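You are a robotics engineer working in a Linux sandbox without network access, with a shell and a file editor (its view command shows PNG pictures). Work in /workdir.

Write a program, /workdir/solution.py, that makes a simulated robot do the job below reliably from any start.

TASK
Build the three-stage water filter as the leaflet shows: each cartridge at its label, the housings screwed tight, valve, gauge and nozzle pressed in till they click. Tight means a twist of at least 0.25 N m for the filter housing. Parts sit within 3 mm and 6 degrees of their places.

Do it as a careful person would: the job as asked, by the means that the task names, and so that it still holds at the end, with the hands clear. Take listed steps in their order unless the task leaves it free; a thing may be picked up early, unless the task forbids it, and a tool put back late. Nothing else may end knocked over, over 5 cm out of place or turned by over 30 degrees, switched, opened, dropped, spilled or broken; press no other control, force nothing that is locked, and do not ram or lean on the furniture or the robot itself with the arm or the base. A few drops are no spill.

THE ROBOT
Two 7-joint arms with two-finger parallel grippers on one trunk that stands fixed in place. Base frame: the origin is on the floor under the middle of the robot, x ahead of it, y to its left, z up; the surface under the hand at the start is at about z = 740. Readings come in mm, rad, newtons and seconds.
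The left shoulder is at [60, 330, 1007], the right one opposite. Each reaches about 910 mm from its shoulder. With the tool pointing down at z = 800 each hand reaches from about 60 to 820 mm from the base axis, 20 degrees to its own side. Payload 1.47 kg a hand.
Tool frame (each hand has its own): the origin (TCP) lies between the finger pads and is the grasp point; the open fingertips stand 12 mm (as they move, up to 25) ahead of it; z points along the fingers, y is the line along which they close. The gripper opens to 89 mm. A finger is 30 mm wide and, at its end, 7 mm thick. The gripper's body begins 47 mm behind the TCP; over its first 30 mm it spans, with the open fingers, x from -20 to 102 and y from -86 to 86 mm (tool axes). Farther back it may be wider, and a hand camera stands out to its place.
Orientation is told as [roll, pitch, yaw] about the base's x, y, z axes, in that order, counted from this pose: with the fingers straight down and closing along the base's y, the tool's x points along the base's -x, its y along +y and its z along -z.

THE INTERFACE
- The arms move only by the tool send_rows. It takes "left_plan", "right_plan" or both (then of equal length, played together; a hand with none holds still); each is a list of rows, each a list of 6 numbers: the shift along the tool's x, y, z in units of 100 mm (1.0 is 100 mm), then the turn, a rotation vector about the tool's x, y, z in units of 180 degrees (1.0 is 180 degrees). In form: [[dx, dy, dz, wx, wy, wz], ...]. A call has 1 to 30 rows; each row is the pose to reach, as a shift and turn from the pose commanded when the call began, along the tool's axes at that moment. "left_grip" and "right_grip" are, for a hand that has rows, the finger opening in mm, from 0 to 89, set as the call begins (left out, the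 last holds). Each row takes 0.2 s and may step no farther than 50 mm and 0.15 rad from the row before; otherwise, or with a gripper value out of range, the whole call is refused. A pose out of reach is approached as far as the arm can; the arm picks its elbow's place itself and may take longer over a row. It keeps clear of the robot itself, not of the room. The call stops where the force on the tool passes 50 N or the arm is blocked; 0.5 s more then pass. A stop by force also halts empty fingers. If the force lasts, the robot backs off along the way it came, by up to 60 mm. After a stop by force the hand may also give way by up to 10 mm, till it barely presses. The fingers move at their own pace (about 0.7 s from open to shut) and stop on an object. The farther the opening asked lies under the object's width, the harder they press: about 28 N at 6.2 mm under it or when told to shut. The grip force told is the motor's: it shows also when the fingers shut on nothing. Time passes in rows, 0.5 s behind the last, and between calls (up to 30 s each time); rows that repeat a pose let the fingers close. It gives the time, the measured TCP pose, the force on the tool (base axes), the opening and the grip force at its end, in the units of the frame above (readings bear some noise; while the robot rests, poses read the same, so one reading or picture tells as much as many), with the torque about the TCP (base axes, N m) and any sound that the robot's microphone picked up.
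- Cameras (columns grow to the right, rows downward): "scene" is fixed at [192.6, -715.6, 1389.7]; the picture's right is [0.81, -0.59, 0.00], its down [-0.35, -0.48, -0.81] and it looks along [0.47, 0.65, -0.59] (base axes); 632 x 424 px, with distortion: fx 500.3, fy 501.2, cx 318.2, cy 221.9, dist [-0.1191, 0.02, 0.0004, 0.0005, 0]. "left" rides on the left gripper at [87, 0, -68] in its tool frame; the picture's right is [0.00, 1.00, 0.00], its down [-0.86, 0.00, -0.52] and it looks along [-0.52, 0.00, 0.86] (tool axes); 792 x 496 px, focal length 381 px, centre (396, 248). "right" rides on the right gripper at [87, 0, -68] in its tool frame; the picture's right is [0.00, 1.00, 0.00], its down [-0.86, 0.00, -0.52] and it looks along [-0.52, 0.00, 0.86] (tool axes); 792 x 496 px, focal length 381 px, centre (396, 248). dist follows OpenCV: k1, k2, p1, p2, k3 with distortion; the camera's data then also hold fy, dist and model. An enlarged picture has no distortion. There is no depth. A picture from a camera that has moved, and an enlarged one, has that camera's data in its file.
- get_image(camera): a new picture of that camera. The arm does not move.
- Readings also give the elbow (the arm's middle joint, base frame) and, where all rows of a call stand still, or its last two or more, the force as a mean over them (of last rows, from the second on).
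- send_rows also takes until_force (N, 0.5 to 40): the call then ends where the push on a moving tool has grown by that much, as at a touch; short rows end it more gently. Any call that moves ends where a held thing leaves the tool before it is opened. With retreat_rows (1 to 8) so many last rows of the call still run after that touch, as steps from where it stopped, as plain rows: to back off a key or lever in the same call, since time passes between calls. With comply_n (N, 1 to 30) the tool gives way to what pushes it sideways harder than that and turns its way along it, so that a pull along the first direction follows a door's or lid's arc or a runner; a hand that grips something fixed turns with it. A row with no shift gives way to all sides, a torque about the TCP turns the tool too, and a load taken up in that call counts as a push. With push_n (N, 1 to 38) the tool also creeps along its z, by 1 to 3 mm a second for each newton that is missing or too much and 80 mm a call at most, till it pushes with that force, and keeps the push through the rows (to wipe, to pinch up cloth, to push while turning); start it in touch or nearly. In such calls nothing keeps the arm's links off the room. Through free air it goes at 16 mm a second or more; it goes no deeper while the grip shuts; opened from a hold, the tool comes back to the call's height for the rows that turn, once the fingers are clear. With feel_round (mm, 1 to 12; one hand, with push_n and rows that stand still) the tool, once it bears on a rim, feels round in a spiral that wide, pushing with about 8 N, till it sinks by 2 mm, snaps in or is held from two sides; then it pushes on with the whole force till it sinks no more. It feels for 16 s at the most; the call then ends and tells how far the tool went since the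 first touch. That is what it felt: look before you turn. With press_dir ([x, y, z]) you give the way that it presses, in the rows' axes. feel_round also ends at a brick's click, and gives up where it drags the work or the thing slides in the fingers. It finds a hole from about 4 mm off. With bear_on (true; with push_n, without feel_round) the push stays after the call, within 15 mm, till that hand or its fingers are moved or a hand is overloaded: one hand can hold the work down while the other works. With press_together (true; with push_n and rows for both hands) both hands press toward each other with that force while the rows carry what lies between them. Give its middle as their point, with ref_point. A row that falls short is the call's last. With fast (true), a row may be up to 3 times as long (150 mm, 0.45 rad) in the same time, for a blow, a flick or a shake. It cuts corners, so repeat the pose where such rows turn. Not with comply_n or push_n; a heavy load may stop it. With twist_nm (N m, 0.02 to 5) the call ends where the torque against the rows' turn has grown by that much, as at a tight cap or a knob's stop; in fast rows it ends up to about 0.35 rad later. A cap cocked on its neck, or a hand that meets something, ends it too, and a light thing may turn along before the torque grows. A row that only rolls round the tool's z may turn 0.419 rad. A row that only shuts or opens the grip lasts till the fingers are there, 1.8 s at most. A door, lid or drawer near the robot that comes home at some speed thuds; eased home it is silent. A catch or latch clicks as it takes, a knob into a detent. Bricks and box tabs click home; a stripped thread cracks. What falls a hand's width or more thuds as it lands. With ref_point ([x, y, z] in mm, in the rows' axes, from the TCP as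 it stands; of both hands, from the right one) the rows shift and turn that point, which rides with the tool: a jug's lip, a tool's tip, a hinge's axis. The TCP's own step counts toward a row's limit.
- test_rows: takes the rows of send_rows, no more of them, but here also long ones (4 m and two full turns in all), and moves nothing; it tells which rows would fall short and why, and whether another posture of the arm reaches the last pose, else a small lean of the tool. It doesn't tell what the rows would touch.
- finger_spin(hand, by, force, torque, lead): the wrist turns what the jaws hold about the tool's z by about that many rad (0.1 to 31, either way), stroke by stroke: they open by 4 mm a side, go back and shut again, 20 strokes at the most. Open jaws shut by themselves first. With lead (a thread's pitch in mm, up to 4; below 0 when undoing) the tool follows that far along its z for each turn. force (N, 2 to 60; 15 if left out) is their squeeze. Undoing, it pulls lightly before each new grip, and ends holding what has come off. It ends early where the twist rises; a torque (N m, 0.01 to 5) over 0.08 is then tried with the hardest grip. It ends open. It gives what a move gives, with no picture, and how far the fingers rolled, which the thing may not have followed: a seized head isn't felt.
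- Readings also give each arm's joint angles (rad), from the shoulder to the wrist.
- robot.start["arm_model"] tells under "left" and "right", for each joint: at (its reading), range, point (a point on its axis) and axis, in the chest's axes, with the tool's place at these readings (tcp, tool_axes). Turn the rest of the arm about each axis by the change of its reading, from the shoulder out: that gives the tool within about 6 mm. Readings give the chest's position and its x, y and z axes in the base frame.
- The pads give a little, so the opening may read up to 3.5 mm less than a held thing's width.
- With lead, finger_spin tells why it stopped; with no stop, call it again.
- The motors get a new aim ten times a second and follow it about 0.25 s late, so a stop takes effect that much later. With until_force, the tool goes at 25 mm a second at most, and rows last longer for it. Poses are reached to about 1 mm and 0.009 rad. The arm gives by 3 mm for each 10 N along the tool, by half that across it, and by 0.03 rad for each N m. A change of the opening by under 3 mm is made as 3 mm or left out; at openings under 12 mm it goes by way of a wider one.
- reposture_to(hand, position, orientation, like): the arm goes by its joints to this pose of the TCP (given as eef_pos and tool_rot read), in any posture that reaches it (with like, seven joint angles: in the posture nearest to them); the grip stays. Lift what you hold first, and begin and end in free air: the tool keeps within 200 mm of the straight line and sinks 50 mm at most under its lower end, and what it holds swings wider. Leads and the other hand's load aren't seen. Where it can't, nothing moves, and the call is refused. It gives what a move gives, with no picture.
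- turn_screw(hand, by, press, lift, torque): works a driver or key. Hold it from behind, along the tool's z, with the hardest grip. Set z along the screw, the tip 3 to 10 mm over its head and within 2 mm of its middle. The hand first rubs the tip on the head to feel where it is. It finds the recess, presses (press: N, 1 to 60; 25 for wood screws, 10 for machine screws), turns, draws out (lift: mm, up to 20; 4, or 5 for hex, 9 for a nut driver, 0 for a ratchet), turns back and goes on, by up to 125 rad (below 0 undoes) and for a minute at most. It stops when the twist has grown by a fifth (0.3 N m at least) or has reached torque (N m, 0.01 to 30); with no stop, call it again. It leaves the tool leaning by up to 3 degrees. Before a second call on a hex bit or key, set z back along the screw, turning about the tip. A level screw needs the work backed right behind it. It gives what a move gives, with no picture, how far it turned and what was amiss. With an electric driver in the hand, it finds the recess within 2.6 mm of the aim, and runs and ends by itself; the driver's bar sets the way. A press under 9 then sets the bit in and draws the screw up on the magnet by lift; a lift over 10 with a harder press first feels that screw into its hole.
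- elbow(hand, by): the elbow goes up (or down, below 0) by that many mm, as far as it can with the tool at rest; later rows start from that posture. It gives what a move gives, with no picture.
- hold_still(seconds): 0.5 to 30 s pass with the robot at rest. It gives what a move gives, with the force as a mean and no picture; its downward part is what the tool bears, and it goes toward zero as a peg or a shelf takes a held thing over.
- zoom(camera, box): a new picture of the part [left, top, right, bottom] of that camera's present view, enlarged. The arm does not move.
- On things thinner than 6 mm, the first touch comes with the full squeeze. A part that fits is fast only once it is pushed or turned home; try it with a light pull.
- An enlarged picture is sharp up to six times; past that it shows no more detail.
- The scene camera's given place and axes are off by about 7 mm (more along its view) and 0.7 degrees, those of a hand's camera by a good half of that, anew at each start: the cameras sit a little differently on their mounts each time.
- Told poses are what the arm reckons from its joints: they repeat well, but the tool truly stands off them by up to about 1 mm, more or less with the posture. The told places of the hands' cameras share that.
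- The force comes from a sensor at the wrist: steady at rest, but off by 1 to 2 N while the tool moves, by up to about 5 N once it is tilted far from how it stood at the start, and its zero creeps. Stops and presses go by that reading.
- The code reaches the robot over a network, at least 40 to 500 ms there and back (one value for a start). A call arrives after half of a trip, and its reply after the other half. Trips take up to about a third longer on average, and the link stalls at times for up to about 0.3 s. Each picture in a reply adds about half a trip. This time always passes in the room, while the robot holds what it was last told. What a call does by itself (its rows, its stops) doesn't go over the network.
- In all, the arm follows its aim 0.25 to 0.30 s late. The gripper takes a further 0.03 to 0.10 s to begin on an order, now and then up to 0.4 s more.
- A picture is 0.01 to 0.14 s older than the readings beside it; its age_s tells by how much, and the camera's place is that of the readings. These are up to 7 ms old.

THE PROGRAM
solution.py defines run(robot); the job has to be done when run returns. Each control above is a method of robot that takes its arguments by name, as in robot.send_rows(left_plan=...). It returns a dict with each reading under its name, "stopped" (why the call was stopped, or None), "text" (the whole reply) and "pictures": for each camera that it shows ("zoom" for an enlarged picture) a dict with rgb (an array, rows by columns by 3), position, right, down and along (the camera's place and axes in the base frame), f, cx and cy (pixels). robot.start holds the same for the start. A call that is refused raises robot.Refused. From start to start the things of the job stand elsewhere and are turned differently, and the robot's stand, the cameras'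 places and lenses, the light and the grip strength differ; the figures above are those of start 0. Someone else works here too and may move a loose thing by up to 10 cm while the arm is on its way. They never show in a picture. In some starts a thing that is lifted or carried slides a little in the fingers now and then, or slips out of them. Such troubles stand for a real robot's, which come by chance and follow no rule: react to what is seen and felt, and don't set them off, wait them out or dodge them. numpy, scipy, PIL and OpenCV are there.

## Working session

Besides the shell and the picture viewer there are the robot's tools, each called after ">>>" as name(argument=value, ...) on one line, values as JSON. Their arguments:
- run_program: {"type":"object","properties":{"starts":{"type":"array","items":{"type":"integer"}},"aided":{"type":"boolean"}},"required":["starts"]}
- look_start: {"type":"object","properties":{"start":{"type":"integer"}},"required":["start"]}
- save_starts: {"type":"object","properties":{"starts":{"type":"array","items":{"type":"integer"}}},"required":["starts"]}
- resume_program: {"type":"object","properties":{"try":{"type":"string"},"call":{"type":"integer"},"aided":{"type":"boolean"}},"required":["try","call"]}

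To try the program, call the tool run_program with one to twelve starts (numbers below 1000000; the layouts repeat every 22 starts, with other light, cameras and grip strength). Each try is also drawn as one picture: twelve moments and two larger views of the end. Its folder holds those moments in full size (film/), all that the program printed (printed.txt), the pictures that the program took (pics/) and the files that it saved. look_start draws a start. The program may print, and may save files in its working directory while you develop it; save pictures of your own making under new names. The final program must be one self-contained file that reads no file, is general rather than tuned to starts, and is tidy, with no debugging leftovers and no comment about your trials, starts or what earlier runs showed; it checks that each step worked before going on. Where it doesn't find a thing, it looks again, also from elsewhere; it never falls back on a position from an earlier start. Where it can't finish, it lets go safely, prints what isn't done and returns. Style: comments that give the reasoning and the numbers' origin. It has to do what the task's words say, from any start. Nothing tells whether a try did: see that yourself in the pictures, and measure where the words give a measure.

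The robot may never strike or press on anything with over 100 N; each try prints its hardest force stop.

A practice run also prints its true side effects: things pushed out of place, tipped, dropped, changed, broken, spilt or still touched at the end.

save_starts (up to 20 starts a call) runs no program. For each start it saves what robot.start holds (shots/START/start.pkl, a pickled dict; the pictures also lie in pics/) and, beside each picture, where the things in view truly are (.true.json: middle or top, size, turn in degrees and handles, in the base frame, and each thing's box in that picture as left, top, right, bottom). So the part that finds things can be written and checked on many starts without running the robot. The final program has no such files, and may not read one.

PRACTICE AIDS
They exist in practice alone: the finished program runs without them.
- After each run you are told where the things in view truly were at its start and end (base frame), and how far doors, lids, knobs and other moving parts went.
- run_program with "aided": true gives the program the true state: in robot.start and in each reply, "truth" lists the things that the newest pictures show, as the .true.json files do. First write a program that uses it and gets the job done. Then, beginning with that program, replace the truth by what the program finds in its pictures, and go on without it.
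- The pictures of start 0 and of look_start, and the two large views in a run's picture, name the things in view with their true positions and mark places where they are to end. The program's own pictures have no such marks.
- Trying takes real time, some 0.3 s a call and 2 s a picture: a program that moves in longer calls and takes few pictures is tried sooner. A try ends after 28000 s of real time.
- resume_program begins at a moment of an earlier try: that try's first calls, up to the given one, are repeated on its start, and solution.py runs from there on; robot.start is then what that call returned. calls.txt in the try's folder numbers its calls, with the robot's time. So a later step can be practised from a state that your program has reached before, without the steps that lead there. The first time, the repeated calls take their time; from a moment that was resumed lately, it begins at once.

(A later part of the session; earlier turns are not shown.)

```bash
cd /workdir && cat src/p4_vision.py
```

```text
# ---------------------------------------------------------------------------
# Seeing. Colours suggest where a thing may be; its model's edges, matched with
# the edges in the pictures, then say whether and exactly where it is there.
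# ---------------------------------------------------------------------------

FAINT = 5.0  # grey levels per pixel: an edge this steep counts half; the grain makes about 1.5
TRIALS = np.random.default_rng(0).normal(size=(2500, 6)) * (np.arange(2500) > 0)[:, None]
USUAL_CAST = np.float32((1.03, 1, 0.91))  # of the table under the room's warm light
CELL = 4.0   # mm, of the plan of the table on which colours are gathered


def ramp(values, zero, one):
    return np.clip((values - zero) / (one - zero), 0, 1)


def morph(image, operation, size):
    return cv2.morphologyEx(image, operation, np.ones((size, size)))


def twist(x):
    return shift(*x[:3]) @ turn(*x[3:])


class View:
    """One picture of a hand's camera."""

    def __init__(self, picture, arm):
        self.arm, self.tool, self.opening = arm, arm.pose, round(arm.opening)
        axes = np.column_stack([picture[name] for name in ("right", "down", "along")])
        self.told = pose(Rotation.from_matrix(axes).as_matrix(), picture["position"])
        self.focal, self.centre = picture["f"], np.array([picture["cx"], picture["cy"]]) - 0.5
        rgb = cv2.GaussianBlur(picture["rgb"].astype(np.float32), (0, 0), 0.8)
        # Most of what is not strongly coloured is the grey table, which gives light and colour cast away.
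        rgb /= USUAL_CAST
        some = rgb[::4, ::4].reshape(-1, 3)
        plain = some[(some.min(1) > 0.78 * some.max(1)) & (some.max(1) > 70)]
        rgb /= np.median(plain, axis=0) if len(plain) > 300 else 130
        self.size = rgb.shape[1::-1]
        self.colours = self.sort_colours(rgb)
        grey = rgb.mean(2, keepdims=True)
        vivid = 75 * (grey + 1.5 * (rgb - grey))  # edges between colours are trusted more than those of shadows
        self.slopes = [cv2.Sobel(vivid, -1, *order, scale=1 / 8) for order in ((1, 0), (0, 1))]
        self.align()

    @staticmethod
    def sort_colours(rgb):
        """How well each pixel passes for each colour. The table is (1, 1, 1); the bounds are
        those between which the parts stay from deep shade to glare."""
        light = rgb.mean(2)
        warm, cold = ((rgb[..., i] - rgb[..., 1]) / (3 * light + 0.1) for i in (0, 2))
        hue, depth = np.degrees(np.arctan2(cold, warm)), np.hypot(warm, cold)
        plain = ramp(depth, 0.09, 0.05)
        contrast = morph(light, cv2.MORPH_GRADIENT, 5)
        streaks = morph(morph(light, cv2.MORPH_TOPHAT, 11), cv2.MORPH_DILATE, 3)
        cracks = morph(light, cv2.MORPH_BLACKHAT, 7)
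        slots = morph(morph(cracks / (light + cracks + 0.1), cv2.MORPH_CLOSE, 13), cv2.MORPH_OPEN, 5)  # side by side, not alone

        def hues(low, high, least):
            return ramp(hue, low - 7, low) * ramp(hue, high + 7, high) * ramp(depth, least / 2, least)

        colours = {"blue": hues(95, 145, 0.11), "red": hues(-15, 12, 0.13), "orange": hues(-50, -24, 0.2),
                   "wood": hues(-64, -32, 0.07) * ramp(depth, 0.26, 0.19), "brass": hues(-78, -55, 0.18),
                   "white": plain * ramp(light, 1.1, 1.35), "dark": plain * ramp(light, 0.85, 0.6),
                   "busy": plain * ramp(contrast, 0.15, 0.45), "gleam": plain * ramp(streaks, 0.1, 0.35),
                   "slotted": ramp(morph(depth, cv2.MORPH_DILATE, 5), 0.14, 0.07) * ramp(slots, 0.03, 0.12),
                   "pink": ramp(warm, 0, 0.15), "table": ramp(depth, 0.07, 0.04) * ramp(light, 0.3, 0.5)}
        return {name: (255 * share).astype(np.uint8) for name, share in colours.items()}

    def align(self):
        """Takes on the camera's mounting as it is known now."""
        self.frame = self.told @ self.arm.mounting
        self.back, self.eye = inverse(self.frame), self.frame[:3, 3]
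        self.free = 1 - self.outline(fingers(self.opening), self.tool, 4)

    def project(self, points):
        local = apply(self.back, points)
        return self.centre + self.focal * local[..., :2] / np.maximum(local[..., 2:], 1), local[..., 2]

    def outline(self, solids, where, margin):
        """The pixels that solids cover, and `margin` pixels round them."""
        mask = np.zeros(self.size[::-1], np.uint8)
        for solid in solids:
            pixels, depth = self.project(apply(where, solid.hull))
            if (depth > 10).sum() > 2:
                cv2.fillConvexPoly(mask, cv2.convexHull(pixels[depth > 10].round().astype(np.int32)), 1)
        return cv2.dilate(mask, np.ones((2 * margin + 1,) * 2))

    def sample(self, image, pixels):
        pixels = np.float32(pixels).reshape(len(pixels), -1, 2)
        return cv2.remap(image, pixels, None, cv2.INTER_LINEAR)

    def sees(self, points, things=()):
        pixels, depth = self.project(points)
        seen = (depth > 20) & (pixels > 4).all(1) & (pixels < np.array(self.size) - 5).all(1)
        seen[seen] = self.free[tuple(pixels[seen, ::-1].round().astype(int).T)] > 0
        for thing in things:
            seen[seen] = ~thing.hides(points[seen], self.eye)
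        return seen

    def on_plan(self, image, height, corner, cells):
        """An image of this view as it falls on a level plane, in cells from `corner` on."""
        lens = np.array([[self.focal, 0, self.centre[0]], [0, self.focal, self.centre[1]], [0, 0, 1]])
        plane = np.array([[CELL, 0, corner[0]], [0, CELL, corner[1]], [0, 0, height], [0, 0, 1]])
        return cv2.warpPerspective(image, lens @ self.back[:3] @ plane, tuple(cells),
                                   flags=cv2.WARP_INVERSE_MAP | cv2.INTER_LINEAR)


class Edges:
    """A thing's visible edges in one view, and what the picture shows across each of their points."""

    def __init__(self, thing, view, others):
        self.view = view
        pixel = np.linalg.norm(thing.middle - view.eye) / view.focal
        step = max(1.5, thing.kind.radius / 40, 3 * pixel)
        points, tangents = visible_edges(thing.kind.solids, apply(inverse(thing.pose), view.eye), step)
        points = apply(thing.pose, points)
        seen = view.sees(points, others) | (thing.kind is PADS)
        self.points, tangents = points[seen], tangents[seen] @ thing.pose[:3, :3].T
        self.pixels, depth = view.project(self.points)
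        motion = (view.focal * view.back[:2, :3] - (self.pixels - view.centre)[..., None] * view.back[2, :3])
        motion /= depth[:, None, None]
        self.normals = unit((motion @ tangents[..., None])[..., 0])[:, ::-1] * (1, -1)
        self.pixels_per_mm = (self.normals[:, None] @ motion)[:, 0]

    def slopes(self, frame):
        """By how many pixels each point moves across its edge with a twist in the given frame."""
        linear = self.pixels_per_mm @ frame[:3, :3]
        return np.hstack([linear, np.cross(apply(inverse(frame), self.points), linear)])

    def crests(self, reach):
        """For each point and each pixel up to `reach` across its edge: how clear an edge runs
        there alongside it (0 to 1), and its exact distance."""
        offsets = np.arange(-reach - 1, reach + 2)
        if not len(self.points):
            return np.zeros((2, 0, 2 * reach + 1))
        spots = self.pixels[:, None] + offsets[:, None] * self.normals[:, None]
        gx, gy = (self.view.sample(image, spots) for image in self.view.slopes)
        nx, ny = self.normals.T[..., None, None]
        across = np.linalg.norm(gx * nx + gy * ny, axis=2)
        steep = np.maximum(across - 2 * np.linalg.norm(gx * ny - gy * nx, axis=2), 0)[:, 1:-1]
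        before, here, after = across[:, :-2], across[:, 1:-1], across[:, 2:]
        clear = ((here >= before) & (here > after)) * steep ** 2 / (steep ** 2 + FAINT ** 2)
        return clear, offsets[1:-1] + np.clip((after - before) / np.maximum(4 * here - 2 * (before + after), 1e-6), -0.5, 0.5)

    def nearest(self, reach):
        """The distance to the best edge within `reach` of each point, and its weight."""
        clear, distance = self.crests(reach)
        best = (clear * np.exp(-0.5 * (distance / (0.6 * reach)) ** 2)).argmax(1)[:, None]
        return np.take_along_axis(distance, best, 1)[:, 0], np.take_along_axis(clear, best, 1)[:, 0]


def best_views(thing, views, others, count=3):
    """The views that show a thing largest."""
    some = thing.skin[::len(thing.kind.skin) // 30]
    worth = [view.sees(some, others).mean() / np.linalg.norm(thing.middle - view.eye) for view in views]
    return [views[i] for i in np.argsort(worth)[::-1][:count] if worth[i] > 0.3 * max(worth)]


def robust_step(slopes, distances, weights, so_far, scale):
    """A least-squares step, in units of the prior's spread, that ignores stray edges. As the
    errors of neighbouring points go together, each counts as if it were 2 pixels unsure."""
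    step = np.zeros(len(so_far))
    for _ in range(5):
        weighted = slopes.T * weights / (1 + ((distances - slopes @ step) / scale) ** 2) / 2 ** 2
        step = np.linalg.solve(weighted @ slopes + np.eye(len(step)), weighted @ distances - so_far)
    return step


def colour_shares(thing, views, others, frame=np.eye(4), twists=np.zeros((1, 6))):
    """How much of its telling colours a thing would show after each of some small twists."""
    shares = []
    for colour, points in thing.kind.marks(thing.pose).items():
        seen = [view.sees(points, others if colour in thing.kind.spots else [thing, *others]) for view in views]
        if np.sum(seen) > 5:
            local = apply(inverse(frame), points)
            moved = apply(frame, local + twists[:, None, :3] + np.cross(twists[:, None, 3:], local))
            shares.append(np.hstack([view.sample(view.colours[colour], view.project(moved[:, some])[0])
                                     for view, some in zip(views, seen) if some.any()]).mean(1) / 255)
    return np.mean(shares, 0) if shares else np.full(len(twists), 0.1)


def weigh(kind, edges, colours):
    """One figure from the two kinds of evidence. Chrome mirrors the table, so its outline says less
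    than its gleam."""
    trust = 0.4 if "gleam" in kind.spots else 1
    return np.maximum(edges, 0) ** trust * colours ** (1.5 - trust)


def fit(thing, views, others, doubt, frame=None, rough=False):
    """Moves a thing's pose onto its edges and colours in the views. `doubt` is the spread of the
    pose so far, as a twist in `frame` (if left out: the base's axes, at the thing's middle)."""
    frame = shift(*thing.middle) if frame is None else frame
    start, doubt, total = inverse(frame) @ thing.pose, np.array(doubt, float), np.zeros(6)
    others = [other for other in others if other is not thing]
    # First all points vote on many trial poses: that is not misled by highlights and stripes.
    for share, reach in ((1, 0),) if rough else ((1, 0), (0.35, 0), (0, 3), (0, 2)):
        edges = [Edges(thing, view, others) for view in views]
        if sum(len(e.points) for e in edges) < 10:
            return
        centre = frame @ shift(*total[:3] * doubt[:3])
        slopes = np.vstack([e.slopes(centre) for e in edges]) * doubt
        if share:
            blur = share * np.percentile(np.linalg.norm(slopes, axis=1), 80)
            reach = int(min(2.5 * blur, 50)) + 2
            clear = np.vstack([e.crests(reach)[0] for e in edges])
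            width = max(1.5, 0.3 * blur)
            votes = grey_dilation(clear, structure=-(np.arange(-int(width), int(width) + 1)[None] / (width + 1)) ** 2)
            trials = share * TRIALS[:700 if rough else None] * (doubt > 0)
            few = slice(None, None, len(slopes) // 250 + 1)
            places = np.clip(np.rint(slopes[few] @ trials.T).astype(int) + reach, 0, 2 * reach)
            tally = weigh(thing.kind, np.take_along_axis(votes[few], places, 1).mean(0),
                          colour_shares(thing, views, others, centre, trials * doubt) + 0.05)
            total = total + trials[(tally * (1 - 0.008 * ((total + trials) ** 2).sum(1))).argmax()]
        else:
            distances, weights = (np.concatenate(part) for part in zip(*(e.nearest(reach) for e in edges)))
            total = total + robust_step(slopes, distances, weights, total, reach / 3)
        thing.pose = frame @ twist(total * doubt) @ start


def support(thing, views, others):
    """For each point on a thing's edges that is in sight, how well the views bear it out (0 to 1)."""
    others = [other for other in others if other is not thing]
    found = [Edges(thing, view, others).nearest(3) for view in views]
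    return np.array([share for distances, weights in found for share in weights * ramp(np.abs(distances), 2.5, 1)])


def edge_share(thing, views, others):
    shares = support(thing, views, others)
    return shares.mean() if len(shares) > 15 else 0.0


def merit(thing, views, others):
    """How well the views bear a thing out, from 0 to 1."""
    others = [other for other in others if other is not thing]
    return weigh(thing.kind, edge_share(thing, views, others), colour_shares(thing, views, others)[0])


def dial_turn(gauge, views):
    """By how much a gauge is turned from its pose so far. Its red needle rests on the dial's zero.
    The needle is thinner than a pixel's blur, so it only tinges the white."""
    angles = np.radians(np.arange(360))
    needle = np.array([(r, 0, 44) for r in range(4, 13)]) @ axis_turns(UP, angles + NEEDLE).transpose(0, 2, 1)
    tinge = sum(view.sample(view.colours["pink"], view.project(apply(gauge.pose, needle))[0]).mean(1) for view in views)
    peak = np.maximum(tinge - (tinge.max() + np.median(tinge)) / 2, 0)
    return np.angle(peak @ np.exp(1j * angles))


def calibrate(arms, manifold, views):
    """Finds how the hands' cameras really sit, from views of the manifold and of their own pads.
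    The priors are the 4 mm and 0.4 degrees by which their mountings are said to be off, and the
    millimetre by which an arm may stand off its told pose, differently in each view."""
    doubt = np.array([(4, 4, 4, 0.007, 0.007, 0.007)] * len(arms) + [(10, 10, 0, 0, 0, 0.03)]
                     + [(0.7, 0.7, 0.7, 0.002, 0.002, 0.002)] * len(views))
    twists, frame = np.zeros(doubt.shape), manifold.pose
    for stage, reach in enumerate((16, 12, 8, 6, 10, 6, 4, 3, 2, 2)):
        found = []
        for i, view in enumerate(views, len(arms) + 1):
            # The pads are so near that they lie within reach only once the manifold has done the rough work.
            for thing in [Thing(MANIFOLD, manifold.pose @ twist(twists[i]))] + [Thing(PADS, view.tool)] * (stage > 3):
                edges = Edges(thing, view, ())
                slopes = np.zeros((len(edges.points), *doubt.shape))
                slopes[:, arms.index(view.arm)] = -edges.slopes(view.frame)
                if thing.kind is MANIFOLD:
                    slopes[:, i] = slopes[:, len(arms)] = edges.slopes(thing.pose)
                found.append(((slopes * doubt).reshape(-1, doubt.size), *edges.nearest(reach)))
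        so_far = (twists / np.maximum(doubt, 1e-9)).ravel()
        twists += robust_step(*map(np.concatenate, zip(*found)), so_far, reach / 3).reshape(-1, 6) * doubt
        manifold.pose = frame @ twist(twists[len(arms)])
        for arm, error in zip(arms, twists):
            arm.mounting = twist(error)
        for view in views:
            view.align()


class Plan:
    """The colours that several views show over a part of the table, seen from above."""

    def __init__(self, views, known, low, high, refuted=()):
        self.views, self.known, self.refuted = views, known, refuted
        self.corner = np.array(low, float)
        self.cells = np.ceil((np.array(high) - low) / CELL).astype(int)
        self.pictures, self.levels = {}, {}

    def unexplained(self, view, colour):
        """The pixels of a colour, leaving out those that known things account for."""
        if (view, colour) not in self.pictures:
            counts = view.free.copy()
            for thing in self.known:
                solids = [s for s in thing.kind.solids if s.colour == colour or thing.kind in (LEAFLET, RING) and colour != "wood"
                          or colour in ("busy", "gleam", "slotted") and s.colour not in ("wood", "blue")]
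                solids += [TITLE] * (thing.kind is MANIFOLD)
                if solids:
                    counts &= 1 - view.outline(solids, thing.pose, 3)
            self.pictures[view, colour] = np.dstack([view.colours[colour] * counts / np.float32(255), counts])
        return self.pictures[view, colour]

    def share(self, colour, height):
        """For each cell, the share of the views that show a colour at that height above it."""
        level = 8 * round(height / 8)
        if (colour, level) not in self.levels:
            both = sum(view.on_plan(self.unexplained(view, colour), level, self.corner, self.cells) for view in self.views)
            self.levels[colour, level] = both[..., 0] / (both[..., 1] + 0.3)
        return self.levels[colour, level]

    def table(self):
        """The outline of the table's top, the largest grey patch, less a rim of 40 mm."""
        grey = morph(np.uint8(self.share("table", TABLE) > 0.55), cv2.MORPH_OPEN, 7)
        patch = max(cv2.findContours(grey, cv2.RETR_EXTERNAL, cv2.CHAIN_APPROX_SIMPLE)[0], key=cv2.contourArea)
        top = cv2.erode(cv2.fillConvexPoly(0 * grey, cv2.convexHull(patch), 1), np.ones((21, 21)), borderValue=0)
        return np.float32(cv2.convexHull(cv2.findNonZero(top))[:, 0] * CELL + self.corner)

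    def suspects(self, kind, rest, period, table):
        """Poses in one kind of rest at which a thing's colours show, the likeliest first."""
        allowed = np.zeros(self.cells[::-1], np.uint8)
        cv2.fillConvexPoly(allowed, np.int32((table - self.corner) / CELL), 1)
        found, marks = [], kind.marks(shift(z=TABLE) @ rest)
        for yaw in np.arange(0, period - 0.01, rad(5 if kind.radius > 100 else 15)) if period else (0,):
            tally = allowed
            for colour, points in marks.items():
                points = apply(turn(z=yaw), points)
                tally = tally * sum(np.roll(self.share(colour, z), (-round(y / CELL), -round(x / CELL)), (0, 1))
                                    for x, y, z in points) / len(points)
            rows, columns = np.nonzero((tally == cv2.dilate(tally, np.ones((7, 7)))) & (tally > 0.2 * tally.max()))
            found += [(tally[r, c], (c, r), yaw) for r, c in zip(rows, columns)]
        for _, cell, yaw in sorted(found, reverse=True)[:150]:
            yield shift(*self.corner + CELL * np.array(cell), TABLE) @ turn(z=yaw) @ rest

    def possible(self, thing, propped):
        """Whether a thing would have something to rest on, and not be inside another. A standing
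        part may stick in a hole with up to a third of its skin."""
        skin = thing.skin
        gaps = np.array([other.distance(skin) for other in self.known] + [skin[:, 2] - TABLE])
        resting = gaps[:-1].min() < 7 if propped else gaps.min() < 4
        inside = 0.2 if propped else 0.35 if thing.pose[2, 2] > 0.9 else 0.15
        return resting and (gaps < -2).mean(1).max() < inside and (gaps[:-1] < 1).mean(1).max(initial=0) < 0.45

    def worth(self, thing, views):
        """A match's merit, cut down if known things account for its colours, or if it has misled before."""
        own = shown = 0.1
        for view, (colour, points) in itertools.product(views, thing.kind.marks(thing.pose).items()):
            pixels = view.project(points[view.sees(points, self.known)])[0]
            if len(pixels):
                own += view.sample(self.unexplained(view, colour), pixels)[..., 0].sum()
                shown += view.sample(view.colours[colour], pixels).sum() / 255
        misled = sum(other.kind is thing.kind and np.linalg.norm(other.middle - thing.middle) < 8 for other in self.refuted)
        return merit(thing, views, self.known) * ramp(own / shown, 0.1, 0.7) * 0.7 ** misled

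    def search(self, kind, table, fallen=False):
        """The best match for a kind of thing that is not one of the known things, and its merit.
        A thing that may have fallen is also looked for on top of the others, and leaning on them."""
        holder, seats = SEATS.get(kind, (None, ()))
        seated = self.best(kind, [([thing.pose @ seat for thing in self.known if thing.kind is holder for seat in seats], 0)])
        if seated[0] > 0.2:
            return seated
        level = self.best(kind, [(self.suspects(kind, rest, period, table), period) for rest, period in kind.rests])
        level = level if level[0] > seated[0] else seated
        if not fallen or level[0] > 0.5 or not kind.propped:
            return level
        propped = self.best(kind, [(self.suspects(kind, rest, 2 * math.pi, table), 1) for rest in kind.propped], True)
        return propped if propped[0] > level[0] + 0.05 else level

    def best(self, kind, groups, propped=False):
        tried = []
        for poses, period in groups:
            turning = (0.03 if kind.radius > 100 else 0.12) * bool(period)
            doubt = np.array((5, 5, 4 * propped, 0.12 * propped, 0.12 * propped, turning))
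            things = (thing for thing in (Thing(kind, where) for where in poses) if self.possible(thing, propped))
            for thing in itertools.islice(things, 16 if period and not propped else 8):
                views = best_views(thing, self.views, self.known, 2 + propped)
                fit(thing, views, self.known, doubt, rough=True)
                tried.append((self.worth(thing, views), thing, doubt))
        best = 0, None
        for _, thing, doubt in sorted(tried, key=lambda entry: -entry[0])[:5]:
            views = best_views(thing, self.views, self.known, 4)
            fit(thing, views, self.known, doubt * (0.8 if propped else 0.45))
            if self.possible(thing, propped):
                best = max(best, (self.worth(thing, views), thing), key=lambda pair: pair[0])
        return best
```

```bash
cd /workdir && cat src/p6_plan.py
```

```text
# ---------------------------------------------------------------------------
# Planning: where the arms have room, how a thing can be gripped, and the ways
# between two postures.
# ---------------------------------------------------------------------------

AMPLE = 20.0       # the room kept on the way; more is not measured
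OVER_TABLE = 1.5   # left under the fingertips; the tool stands off its reading by up to 1 mm
FOREARM, UPPER_ARM = 62.0, 88.0  # radii; the upper arm's takes in its crook and the bulge of its joints
HOVER = 70.0       # from this far above its grip the hand's camera sees a thing whole
CRUISE = TABLE + 105  # no loose thing reaches up to here, wherever it may have been moved
UPRIGHT_REACH = 715.0  # how far from the shoulder, on the level, a hand gets with its fingers straight down
CHEAP, DEAREST = 3.2, 9.0  # a move that costs more than the first strains the arm or passes close by things
REGRIP = 0.6       # what one more grip costs, as it is one more chance to lose a part
LEANS = [rad(sign * angle) for angle in (15, 30, 40, 50, 60, 75, 90) for sign in (1, -1)] + [0.0]
ROUND = [turn(z=rad(angle)) for angle in range(0, 360, 15)]

Grip = collections.namedtuple("Grip", "cost tool held width swing", defaults=[0])
Stance = collections.namedtuple("Stance", "cost arm tool joints opening back")
Move = collections.namedtuple("Move", "cost thing grip pick put")


@functools.lru_cache(None)
def probe(opening):
    """Points on the hand, and how far each has to stay from things: more where they are sparse."""
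    parts = [(solid, 4, 1.5) if isinstance(solid, Block) else (solid, 8, 3.5) for solid in fingers(opening)]
    parts += [(solid, 12, 7.0) for solid in PALM]
    skins = [solid.skin(step) for solid, step, _ in parts]
    return np.vstack(skins), np.concatenate([[need] * len(skin) for skin, (_, _, need) in zip(skins, parts)])


def body(arm, tools, joints, opening, load=None):
    """Points on the hand, its load and the arm in some postures, and the room that each needs."""
    points, needs = probe(round(opening))
    if load is not None:
        points, needs = np.vstack([points, load]), np.concatenate([needs, np.ones(len(load))])
    tools = np.reshape(tools, (-1, 4, 4))
    hand = points @ tools[:, :3, :3].transpose(0, 2, 1) + tools[:, None, :3, 3]
    _, links, _ = arm.chain.forward(joints)
    upper_arm = np.linspace(links[:, 1], links[:, 3], 11, axis=1)[:, 5:]  # its first half is not over the table
    forearm = np.linspace(links[:, 3], links[:, 4], 9, axis=1)
    return np.hstack([hand, upper_arm, forearm]), np.concatenate([needs, [UPPER_ARM] * 6, [FOREARM] * 9])


def between(local, grow=0.0):
    """Of points in the frame of the pads' centre, those that lie between the pads."""
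    x, _, z = local.T
    return local[(np.abs(x) < PAD + grow) & (z < PAD + grow) & (z > PAD - 44)]


def lowered(pads, skin, height):
    """Centres the pads on what lies between them, their lowest corner no lower than `height`.
    Returns their pose and the points of the skin in its frame."""
    for _ in range(2):
        across = between(apply(inverse(pads), skin))[:, 1]
        across = across if len(across) else np.zeros(1)
        pads = pads @ shift(y=(across.min() + across.max()) / 2)
        corner = pads[2, 3] - np.abs(pads[2, :3]) @ (PAD, np.ptp(across) / 2 + 11, PAD)
        pads = raised(pads, max(0, height - corner))
    return pads, apply(inverse(pads), skin)


def grip_at(cost, pads, width, where):
    tool = pads @ shift(z=PAD - fingertip(width))
    return Grip(cost, tool, inverse(tool) @ where, width)


def rod_grips(thing):
    """The ways to grip a part across its axis, so that it can be fitted."""
    kind = thing.kind
    upright = abs(thing.pose[2, 2]) > 0.85
    ends = [thing.pose]
    if kind.reversible and not upright:
        ends.append(thing.pose @ shift(z=2 * kind.middle[2]) @ turn(x=math.pi))
    for where in ends:
        skin = apply(where, kind.skin)
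        level = math.atan2(where[2, 1], where[2, 0])
        spins = ([(0, spin) for spin in ROUND] if upright else
                 [(0.6 * abs(roll), turn(z=level + half + rad(12 * roll))) for half in (0, math.pi) for roll in (0, 1, -1)])
        for (penalty, spin), lean, (rank, height) in itertools.product(spins, LEANS, enumerate(kind.holds)):
            wanted = where @ shift(z=height) @ spin @ pose(TOOL_DOWN) @ turn(y=lean)
            if wanted[2, 2] > 0.05:
                continue
            pads, local = lowered(wanted, skin, TABLE + OVER_TABLE)
            if np.abs((inverse(pads) @ wanted)[::2, 3]).max() < PAD - 3:
                grip = grip_at(0.3 * rank + penalty, pads, min(np.ptp(between(local)[:, 1]), WIDEST), where)
                # The camera should see the part's lower end from the side, to aim it at its place.
                sight = np.linalg.norm(np.cross(unit(grip.held[:3, 3] - CAMERA[:3, 3]), grip.held[:3, 2]))
                yield grip._replace(cost=grip.cost + ramp(sight, 0.5, 0.2))


def level_grips(thing):
    """Pads that close about level on a thing: in every direction and lean, at every place."""
    skin = apply(thing.pose, thing.kind.fine)
    top, middle = skin[:, 2].max(), thing.middle
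    heights = [TABLE + OVER_TABLE] if top < TABLE + 21 else [top - 10, min(top - 18, middle[2] - 8) if top < TABLE + 60 else top - 25]
    for yaw, lean, roll in itertools.product(ROUND, (0, 15, -15, 30, -30, 45, -45, -60), (0, 8, -8)):
        attitude = yaw @ pose(TOOL_DOWN) @ turn(y=-rad(lean)) @ turn(x=rad(roll))
        aside = (skin - middle) @ yaw[:3, 0]
        for place, height in itertools.product(spread(aside.min() - 10, aside.max() + 10, 3 + thing.kind.radius / 15), heights):
            near = skin[np.abs(aside - place) < 26]
            pads = shift(*(middle + place * yaw[:3, 0])[:2], height + PAD) @ attitude
            yield (0.03 * abs(roll) + 0.02 * abs(place), *lowered(pads, near, height))


def swung(thing, angle):
    """A thing's pose after a turn about the vertical through the middle of its axis."""
    hub = apply(thing.pose, (0, 0, thing.kind.middle[2]))
    return shift(*hub) @ turn(z=angle) @ shift(*-hub) @ thing.pose


def loose_grips(thing):
    """Any firm grip, to get a thing out of a corner. It is firm if both pads bear with their faces,
    not their edges, at places that lie opposite within the angle of friction; and it is sure if
    that stays so when the pads are some millimetres off. Pads that close aslant on the middle of
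    a slim lying part will do as well, as they swing it into their own direction."""
    slim = thing.kind in (TUBE, VALVE, NOZZLE) and abs(thing.pose[2, 2]) < 0.3
    hub = apply(thing.pose, (0, 0, thing.kind.middle[2]))
    for cost, pads, local in level_grips(thing):
        touched = between(local, -3)
        least, width, outer, most = (np.ptp(between(local, grow)[:, 1]) if len(between(local, grow)) else 0 for grow in (-5, -3, 1.5, 3))
        if not width or not 7 < outer < WIDEST - 12:
            continue
        a, b = (touched[side * touched[:, 1] > (side * touched[:, 1]).max() - 0.7][:, ::2] for side in (-1, 1))
        offset = np.maximum(0, np.maximum(a.min(0) - b.max(0), b.min(0) - a.max(0)))
        swing = wrap(2 * (math.atan2(*pads[1::-1, 1]) + math.pi / 2 - math.atan2(*thing.pose[1::-1, 2]))) / 2
        if outer < width + 1.5 and np.linalg.norm(offset) < 0.2 * width:
            yield grip_at(cost + 0.5 + ramp(width, 50, 75) + 2 * ramp(most - least, 1, 8), pads, width, thing.pose)
        elif slim and abs(swing) < rad(62) and np.linalg.norm((hub - pads[:3, 3])[:2]) < 12:
            x, y, z = apply(inverse(pads), hub)
            grip = grip_at(cost + 0.6 + abs(swing) + 4 * abs(pads[2, 1]) + 2 * ramp(max(abs(x), z), PAD - 4, PAD + 1),
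                           pads, 19, shift(*-y * pads[:2, 1]) @ swung(thing, swing))
            yield grip._replace(width=outer, swing=swing)


def ring_attitude(side, half=0.0, lean=0):
    """The tool's attitude for closing along one of a ring's radii."""
    return turn(z=math.atan2(side[1], side[0]) + math.pi / 2 + half) @ pose(TOOL_DOWN) @ turn(y=rad(lean))


def ring_tool(tip, side, attitude, opening):
    """The tool with the end of its outer pad at `tip`, and its lowest corner at that height.
    A leaning finger meets the ring only with the part of its end that is near that corner."""
    slope = attitude[2, 0]
    corner = -math.copysign(PAD, slope)
    bearing = corner * (1 - min(1, 3 / max(abs(slope) * 2 * PAD, 1e-6)))
    tool = shift(*tip - opening / 2 * side) @ attitude @ shift(-bearing, 0, -fingertip(opening))
    return raised(tool, (bearing - corner) * slope)


def ring_grips(thing, sides, floor):
    """Grips on a ring's wall, which leave it round. The fingertips stand 3 mm over its underside,
    or over the `floor` inside it; they feel their way from there."""
    for (cost, side), half, lean in itertools.product(sides, (0, math.pi), (0, 8, -8, 16, -16, 24, -24)):
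        centre = thing.pose[:3, 3].copy()
        centre[2] = 3 + max(centre[2] - RING_RADIUS * side @ thing.pose[:3, 2], floor)
        tool = ring_tool(centre + (RING_RADIUS * abs(thing.pose[2, 2]) + 5.6) * side, side, ring_attitude(side, half, lean), 20)
        level = shift(*thing.pose[:2, 3], centre[2] - 3)
        yield Grip(cost + abs(lean) / 8, tool, inverse(tool) @ level, 6)


class Room:
    """The things on the table as obstacles, and what the arms can do among them."""

    def __init__(self, arms, things, cruise=CRUISE):
        self.arms, self.things, self.cruise = arms, things, cruise

    def gaps(self, points, needs, without):
        """For each posture, by how much it keeps off the things, and how low it reaches."""
        gaps = np.full(points.shape[:2], AMPLE)
        needs = np.broadcast_to(needs, gaps.shape)
        under = points[..., 2] - needs
        for thing in self.things:
            if thing is not without:
                near = under < thing.skin[:, 2].max() + AMPLE
                near[near] = np.linalg.norm(points[near] - thing.middle, axis=1) < thing.kind.radius + needs[near] + AMPLE
                if near.any():
                    gaps[near] = np.minimum(gaps[near], thing.distance(points[near]) - needs[near])
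        return gaps.min(1), under.min(1)

    @staticmethod
    def reachable(arm, tools, rise, spare=0.0):
        """For the tool poses that an arm reaches, also `rise` higher and `spare` farther out: the strain,
        index and posture."""
        tools = np.reshape(tools, (-1, 4, 4))
        joints, good = arm.chain.solve(tools)
        strain = np.zeros(len(tools))
        if good.any():
            beyond = raised(tools[good], rise)
            beyond[:, :2, 3] += spare * unit(beyond[:, :2, 3] - arm.chain.shoulder[:2])
            higher, fine = arm.chain.solve(beyond, joints[good])
            ease = np.minimum(arm.chain.ease(joints[good]), arm.chain.ease(higher))
            down = -tools[good, 2, 2]
            strain[good] = (ramp(ease, 0.2, LEAST_EASE) + 0.15 * np.abs(joints[good, 4]) + 0.1 * np.abs(joints[good, 2])
                            + 0.5 * ramp(np.abs(joints[good, 6]), 2.6, 3) + 0.4 * (1 - down) + ramp(down, 0.5, 0))
            good[good] = fine
        return [(strain[i], i, joints[i]) for i in np.flatnonzero(good)]

    def stance(self, cost, arm, tool, joints, thing, where, width):
        """An arm with its fingers open round a thing in some pose, if they have room for that and a way
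        out: straight up, or first back along the fingers, which also lets a low hand's camera see it.
        What the arm holds already does fit its hand, whatever the models say."""
        own = Thing(thing.kind, where)
        for play, penalty in ((14, 0), (7, 0.6)):
            opening = min(width + play, WIDEST)
            points, needs = body(arm, tool, joints, opening)
            (gap,), (lowest,) = self.gaps(points, needs, thing)
            for back in ((0, 45) if tool[2, 2] < -0.45 else (45, 0)) if gap > 0 and lowest > TABLE - 1 else ():
                way = [-back * share * tool[:3, 2] for share in (0, 0.33, 0.67, 1) if back or not share]
                moved = points + np.array(way + [way[-1] + height * UP for height in (12, 24, 36, 48)])[:, None]
                close = (own.distance(moved) - needs).min(1)
                loose = thing.kind is RING or close.min() > (min(0, close[0] - 1) if thing is arm.load else 0)
                # Farther up only the leaflet can be in the way, as it overhangs.
                higher = moved[-1] + np.arange(24, 220, 24)[:, None, None] * UP
                if loose and all(self.gaps(some, needs, thing)[0].min() > least for some, least in ((moved, 0), (higher, 4))):
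                    return Stance(cost + penalty + 0.8 * ramp(gap, 6, 0), arm, tool, joints, opening, back)
        return None

    def put(self, arm, thing, grip, goals, rise):
        """The easiest stance for setting a thing down in one of some poses, each with its cost."""
        tools = [where @ inverse(grip.held) for _, where in goals]
        best = None
        for cost, i, joints in sorted(((strain + goals[i][0], i, joints) for strain, i, joints in self.reachable(arm, tools, rise)),
                                      key=lambda entry: entry[0]):
            if best and best.cost <= cost:
                break
            stance = self.stance(cost, arm, tools[i], joints, thing, goals[i][1], grip.width)
            if stance and (not best or stance.cost < best.cost):
                best = stance
        return best

    def free(self, thing, poses):
        """Whether a thing can pass through some poses and at most graze the others."""
        return self.gaps(np.array([apply(where, thing.kind.skin) for where in poses]), 0, thing)[0].min() > -2.5

    def picks(self, grips, spare=0.0):
        """The grips that an arm reaches: their cost so far, the arm, grip and posture, the cheapest first."""
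        grips = list(grips)
        return sorted(((grips[i].cost + strain, arm, grips[i], joints) for arm in self.arms if grips
                       for strain, i, joints in self.reachable(arm, [grip.tool for grip in grips], HOVER, spare)),
                      key=lambda entry: entry[0])

    def pick(self, thing, cost, arm, grip, joints):
        stance = self.stance(cost, arm, grip.tool, joints, thing, thing.pose, grip.width)
        if stance and (not grip.swing or self.free(thing, [swung(thing, share * grip.swing) for share in (0.33, 0.67, 1)])):
            return stance
        return None

    def first_pick(self, thing, picks):
        return next(filter(None, (self.pick(thing, *pick) for pick in picks)), None)

    def move(self, thing, picks, goals, rise=HOVER, limit=DEAREST):
        """The cheapest way to take a thing to one of some poses, if there is one under `limit`."""
        best, puts = None, {}
        for cost, arm, grip, joints in picks:
            if cost + 0.1 > limit:
                break
            pick = self.pick(thing, cost, arm, grip, joints)
            if pick and pick.cost < limit:
                # Grips that hold the thing's axis alike fare alike at the goal.
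                key = arm, *np.round(grip.held[:3, 2], 2), *np.round(grip.held[:3, 3])
                if key not in puts:
                    puts[key] = self.put(arm, thing, grip, goals, rise)
                if puts[key] and pick.cost + puts[key].cost < limit:
                    limit = pick.cost + puts[key].cost
                    best = Move(limit, thing, grip, pick, puts[key])
        return best

    def without(self, thing, *added):
        return Room(self.arms, [other for other in self.things if other is not thing] + list(added))

    def clearance(self, arm, tools, joints):
        """For an arm as it is now, with its load, in some postures: the room round it, and its
        height over the cruising level."""
        load = apply(arm.held, arm.load.kind.skin) if arm.load else None
        gaps, lowest = self.gaps(*body(arm, tools, joints, arm.opening, load), arm.load)
        return np.array([gaps, np.minimum(lowest - self.cruise, AMPLE)])

    def clear_above(self, arm, tool, joints):
        """The lowest pose straight above this one that has ample room, or else has most, and its posture."""
        tools = np.array([raised(tool, height) for height in range(0, 241, 15)])
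        postures, good = arm.chain.solve(tools, joints)
        room = self.clearance(arm, tools, postures)
        good &= room[0] > min(room[0, 0], 0) - 3
        good[0] = True
        worth = (1, 0.1) @ np.minimum(room, AMPLE - 1)
        best = np.where(np.logical_and.accumulate(good), worth, -np.inf).argmax()
        return tools[best], postures[best]

    def straight(self, arm, tool, joints):
        """Whether a pose is so near, and the way there so free, that the tool can go straight."""
        if np.abs(joints - arm.joints).max() > 0.5 or apart(arm.pose, tool) > 120:
            return False
        postures = np.linspace(arm.joints, joints, 8)
        gaps = self.clearance(arm, [partway(arm.pose, tool, share) for share in np.linspace(0, 1, 8)], postures)[0]
        return gaps.min() > min(gaps[0], gaps[-1], 6) - 1

    def route(self, arm, goal):
        """Postures that lead from the arm's own to `goal`, with room all along the straight lines
        between their joint angles: the shortest way over some stops that lie higher or nearer."""
        ends = np.array([arm.joints, goal])
        seeds = np.repeat([*ends, ends.mean(0)], 10, 0)
        tools = arm.chain.forward(seeds)[0]
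        inward = unit((arm.chain.shoulder - tools[:, :3, 3]) * (1, 1, 0))
        for tool, way, (up, back) in zip(tools, inward, itertools.cycle(itertools.product((25, 60, 120, 220, 330), (0, 140)))):
            tool[:3, 3] += up * UP + back * way
        stops, good = arm.chain.solve(tools, seeds)
        stops = np.vstack([ends, stops[good], arm.chain.solve(parking(arm))[0]])
        least = np.minimum(self.clearance(arm, arm.chain.forward(ends)[0], ends).min(1) - 4, (AMPLE - 5, 0))
        lengths = np.linalg.norm((stops[:, None] - stops) * (1, 1, 0.7, 1, 0.4, 0.4, 0.15), axis=2)

        def passable(a, b):
            postures = np.linspace(stops[a], stops[b], int(lengths[a, b] / 0.04) + 3)
            return all((self.clearance(arm, arm.chain.forward(some)[0], some).min(1) > least).all()
                       for some in (postures[::4], postures))

        heap, done = [(0, 0, [0])], set()
        while heap:
            _, length, path = heapq.heappop(heap)
            here = path[-1]
            if here in done or here and not passable(path[-2], here):
                continue
            if here == 1:
                return stops[path[1:]]
            done.add(here)
            for onward in set(range(len(stops))) - done:
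                longer = length + lengths[here, onward] + 0.1
                heapq.heappush(heap, (longer + lengths[onward, 1], longer, path + [onward]))
        raise Refusal(f"the {arm.name} arm has no free way to its goal")


def parking(arm):
    """Beside the robot's chest: out of the other arm's way and sight, and above the leaflet."""
    return shift(250, 480 * arm.side, 1130) @ turn(z=math.pi) @ pose(TOOL_DOWN)
```

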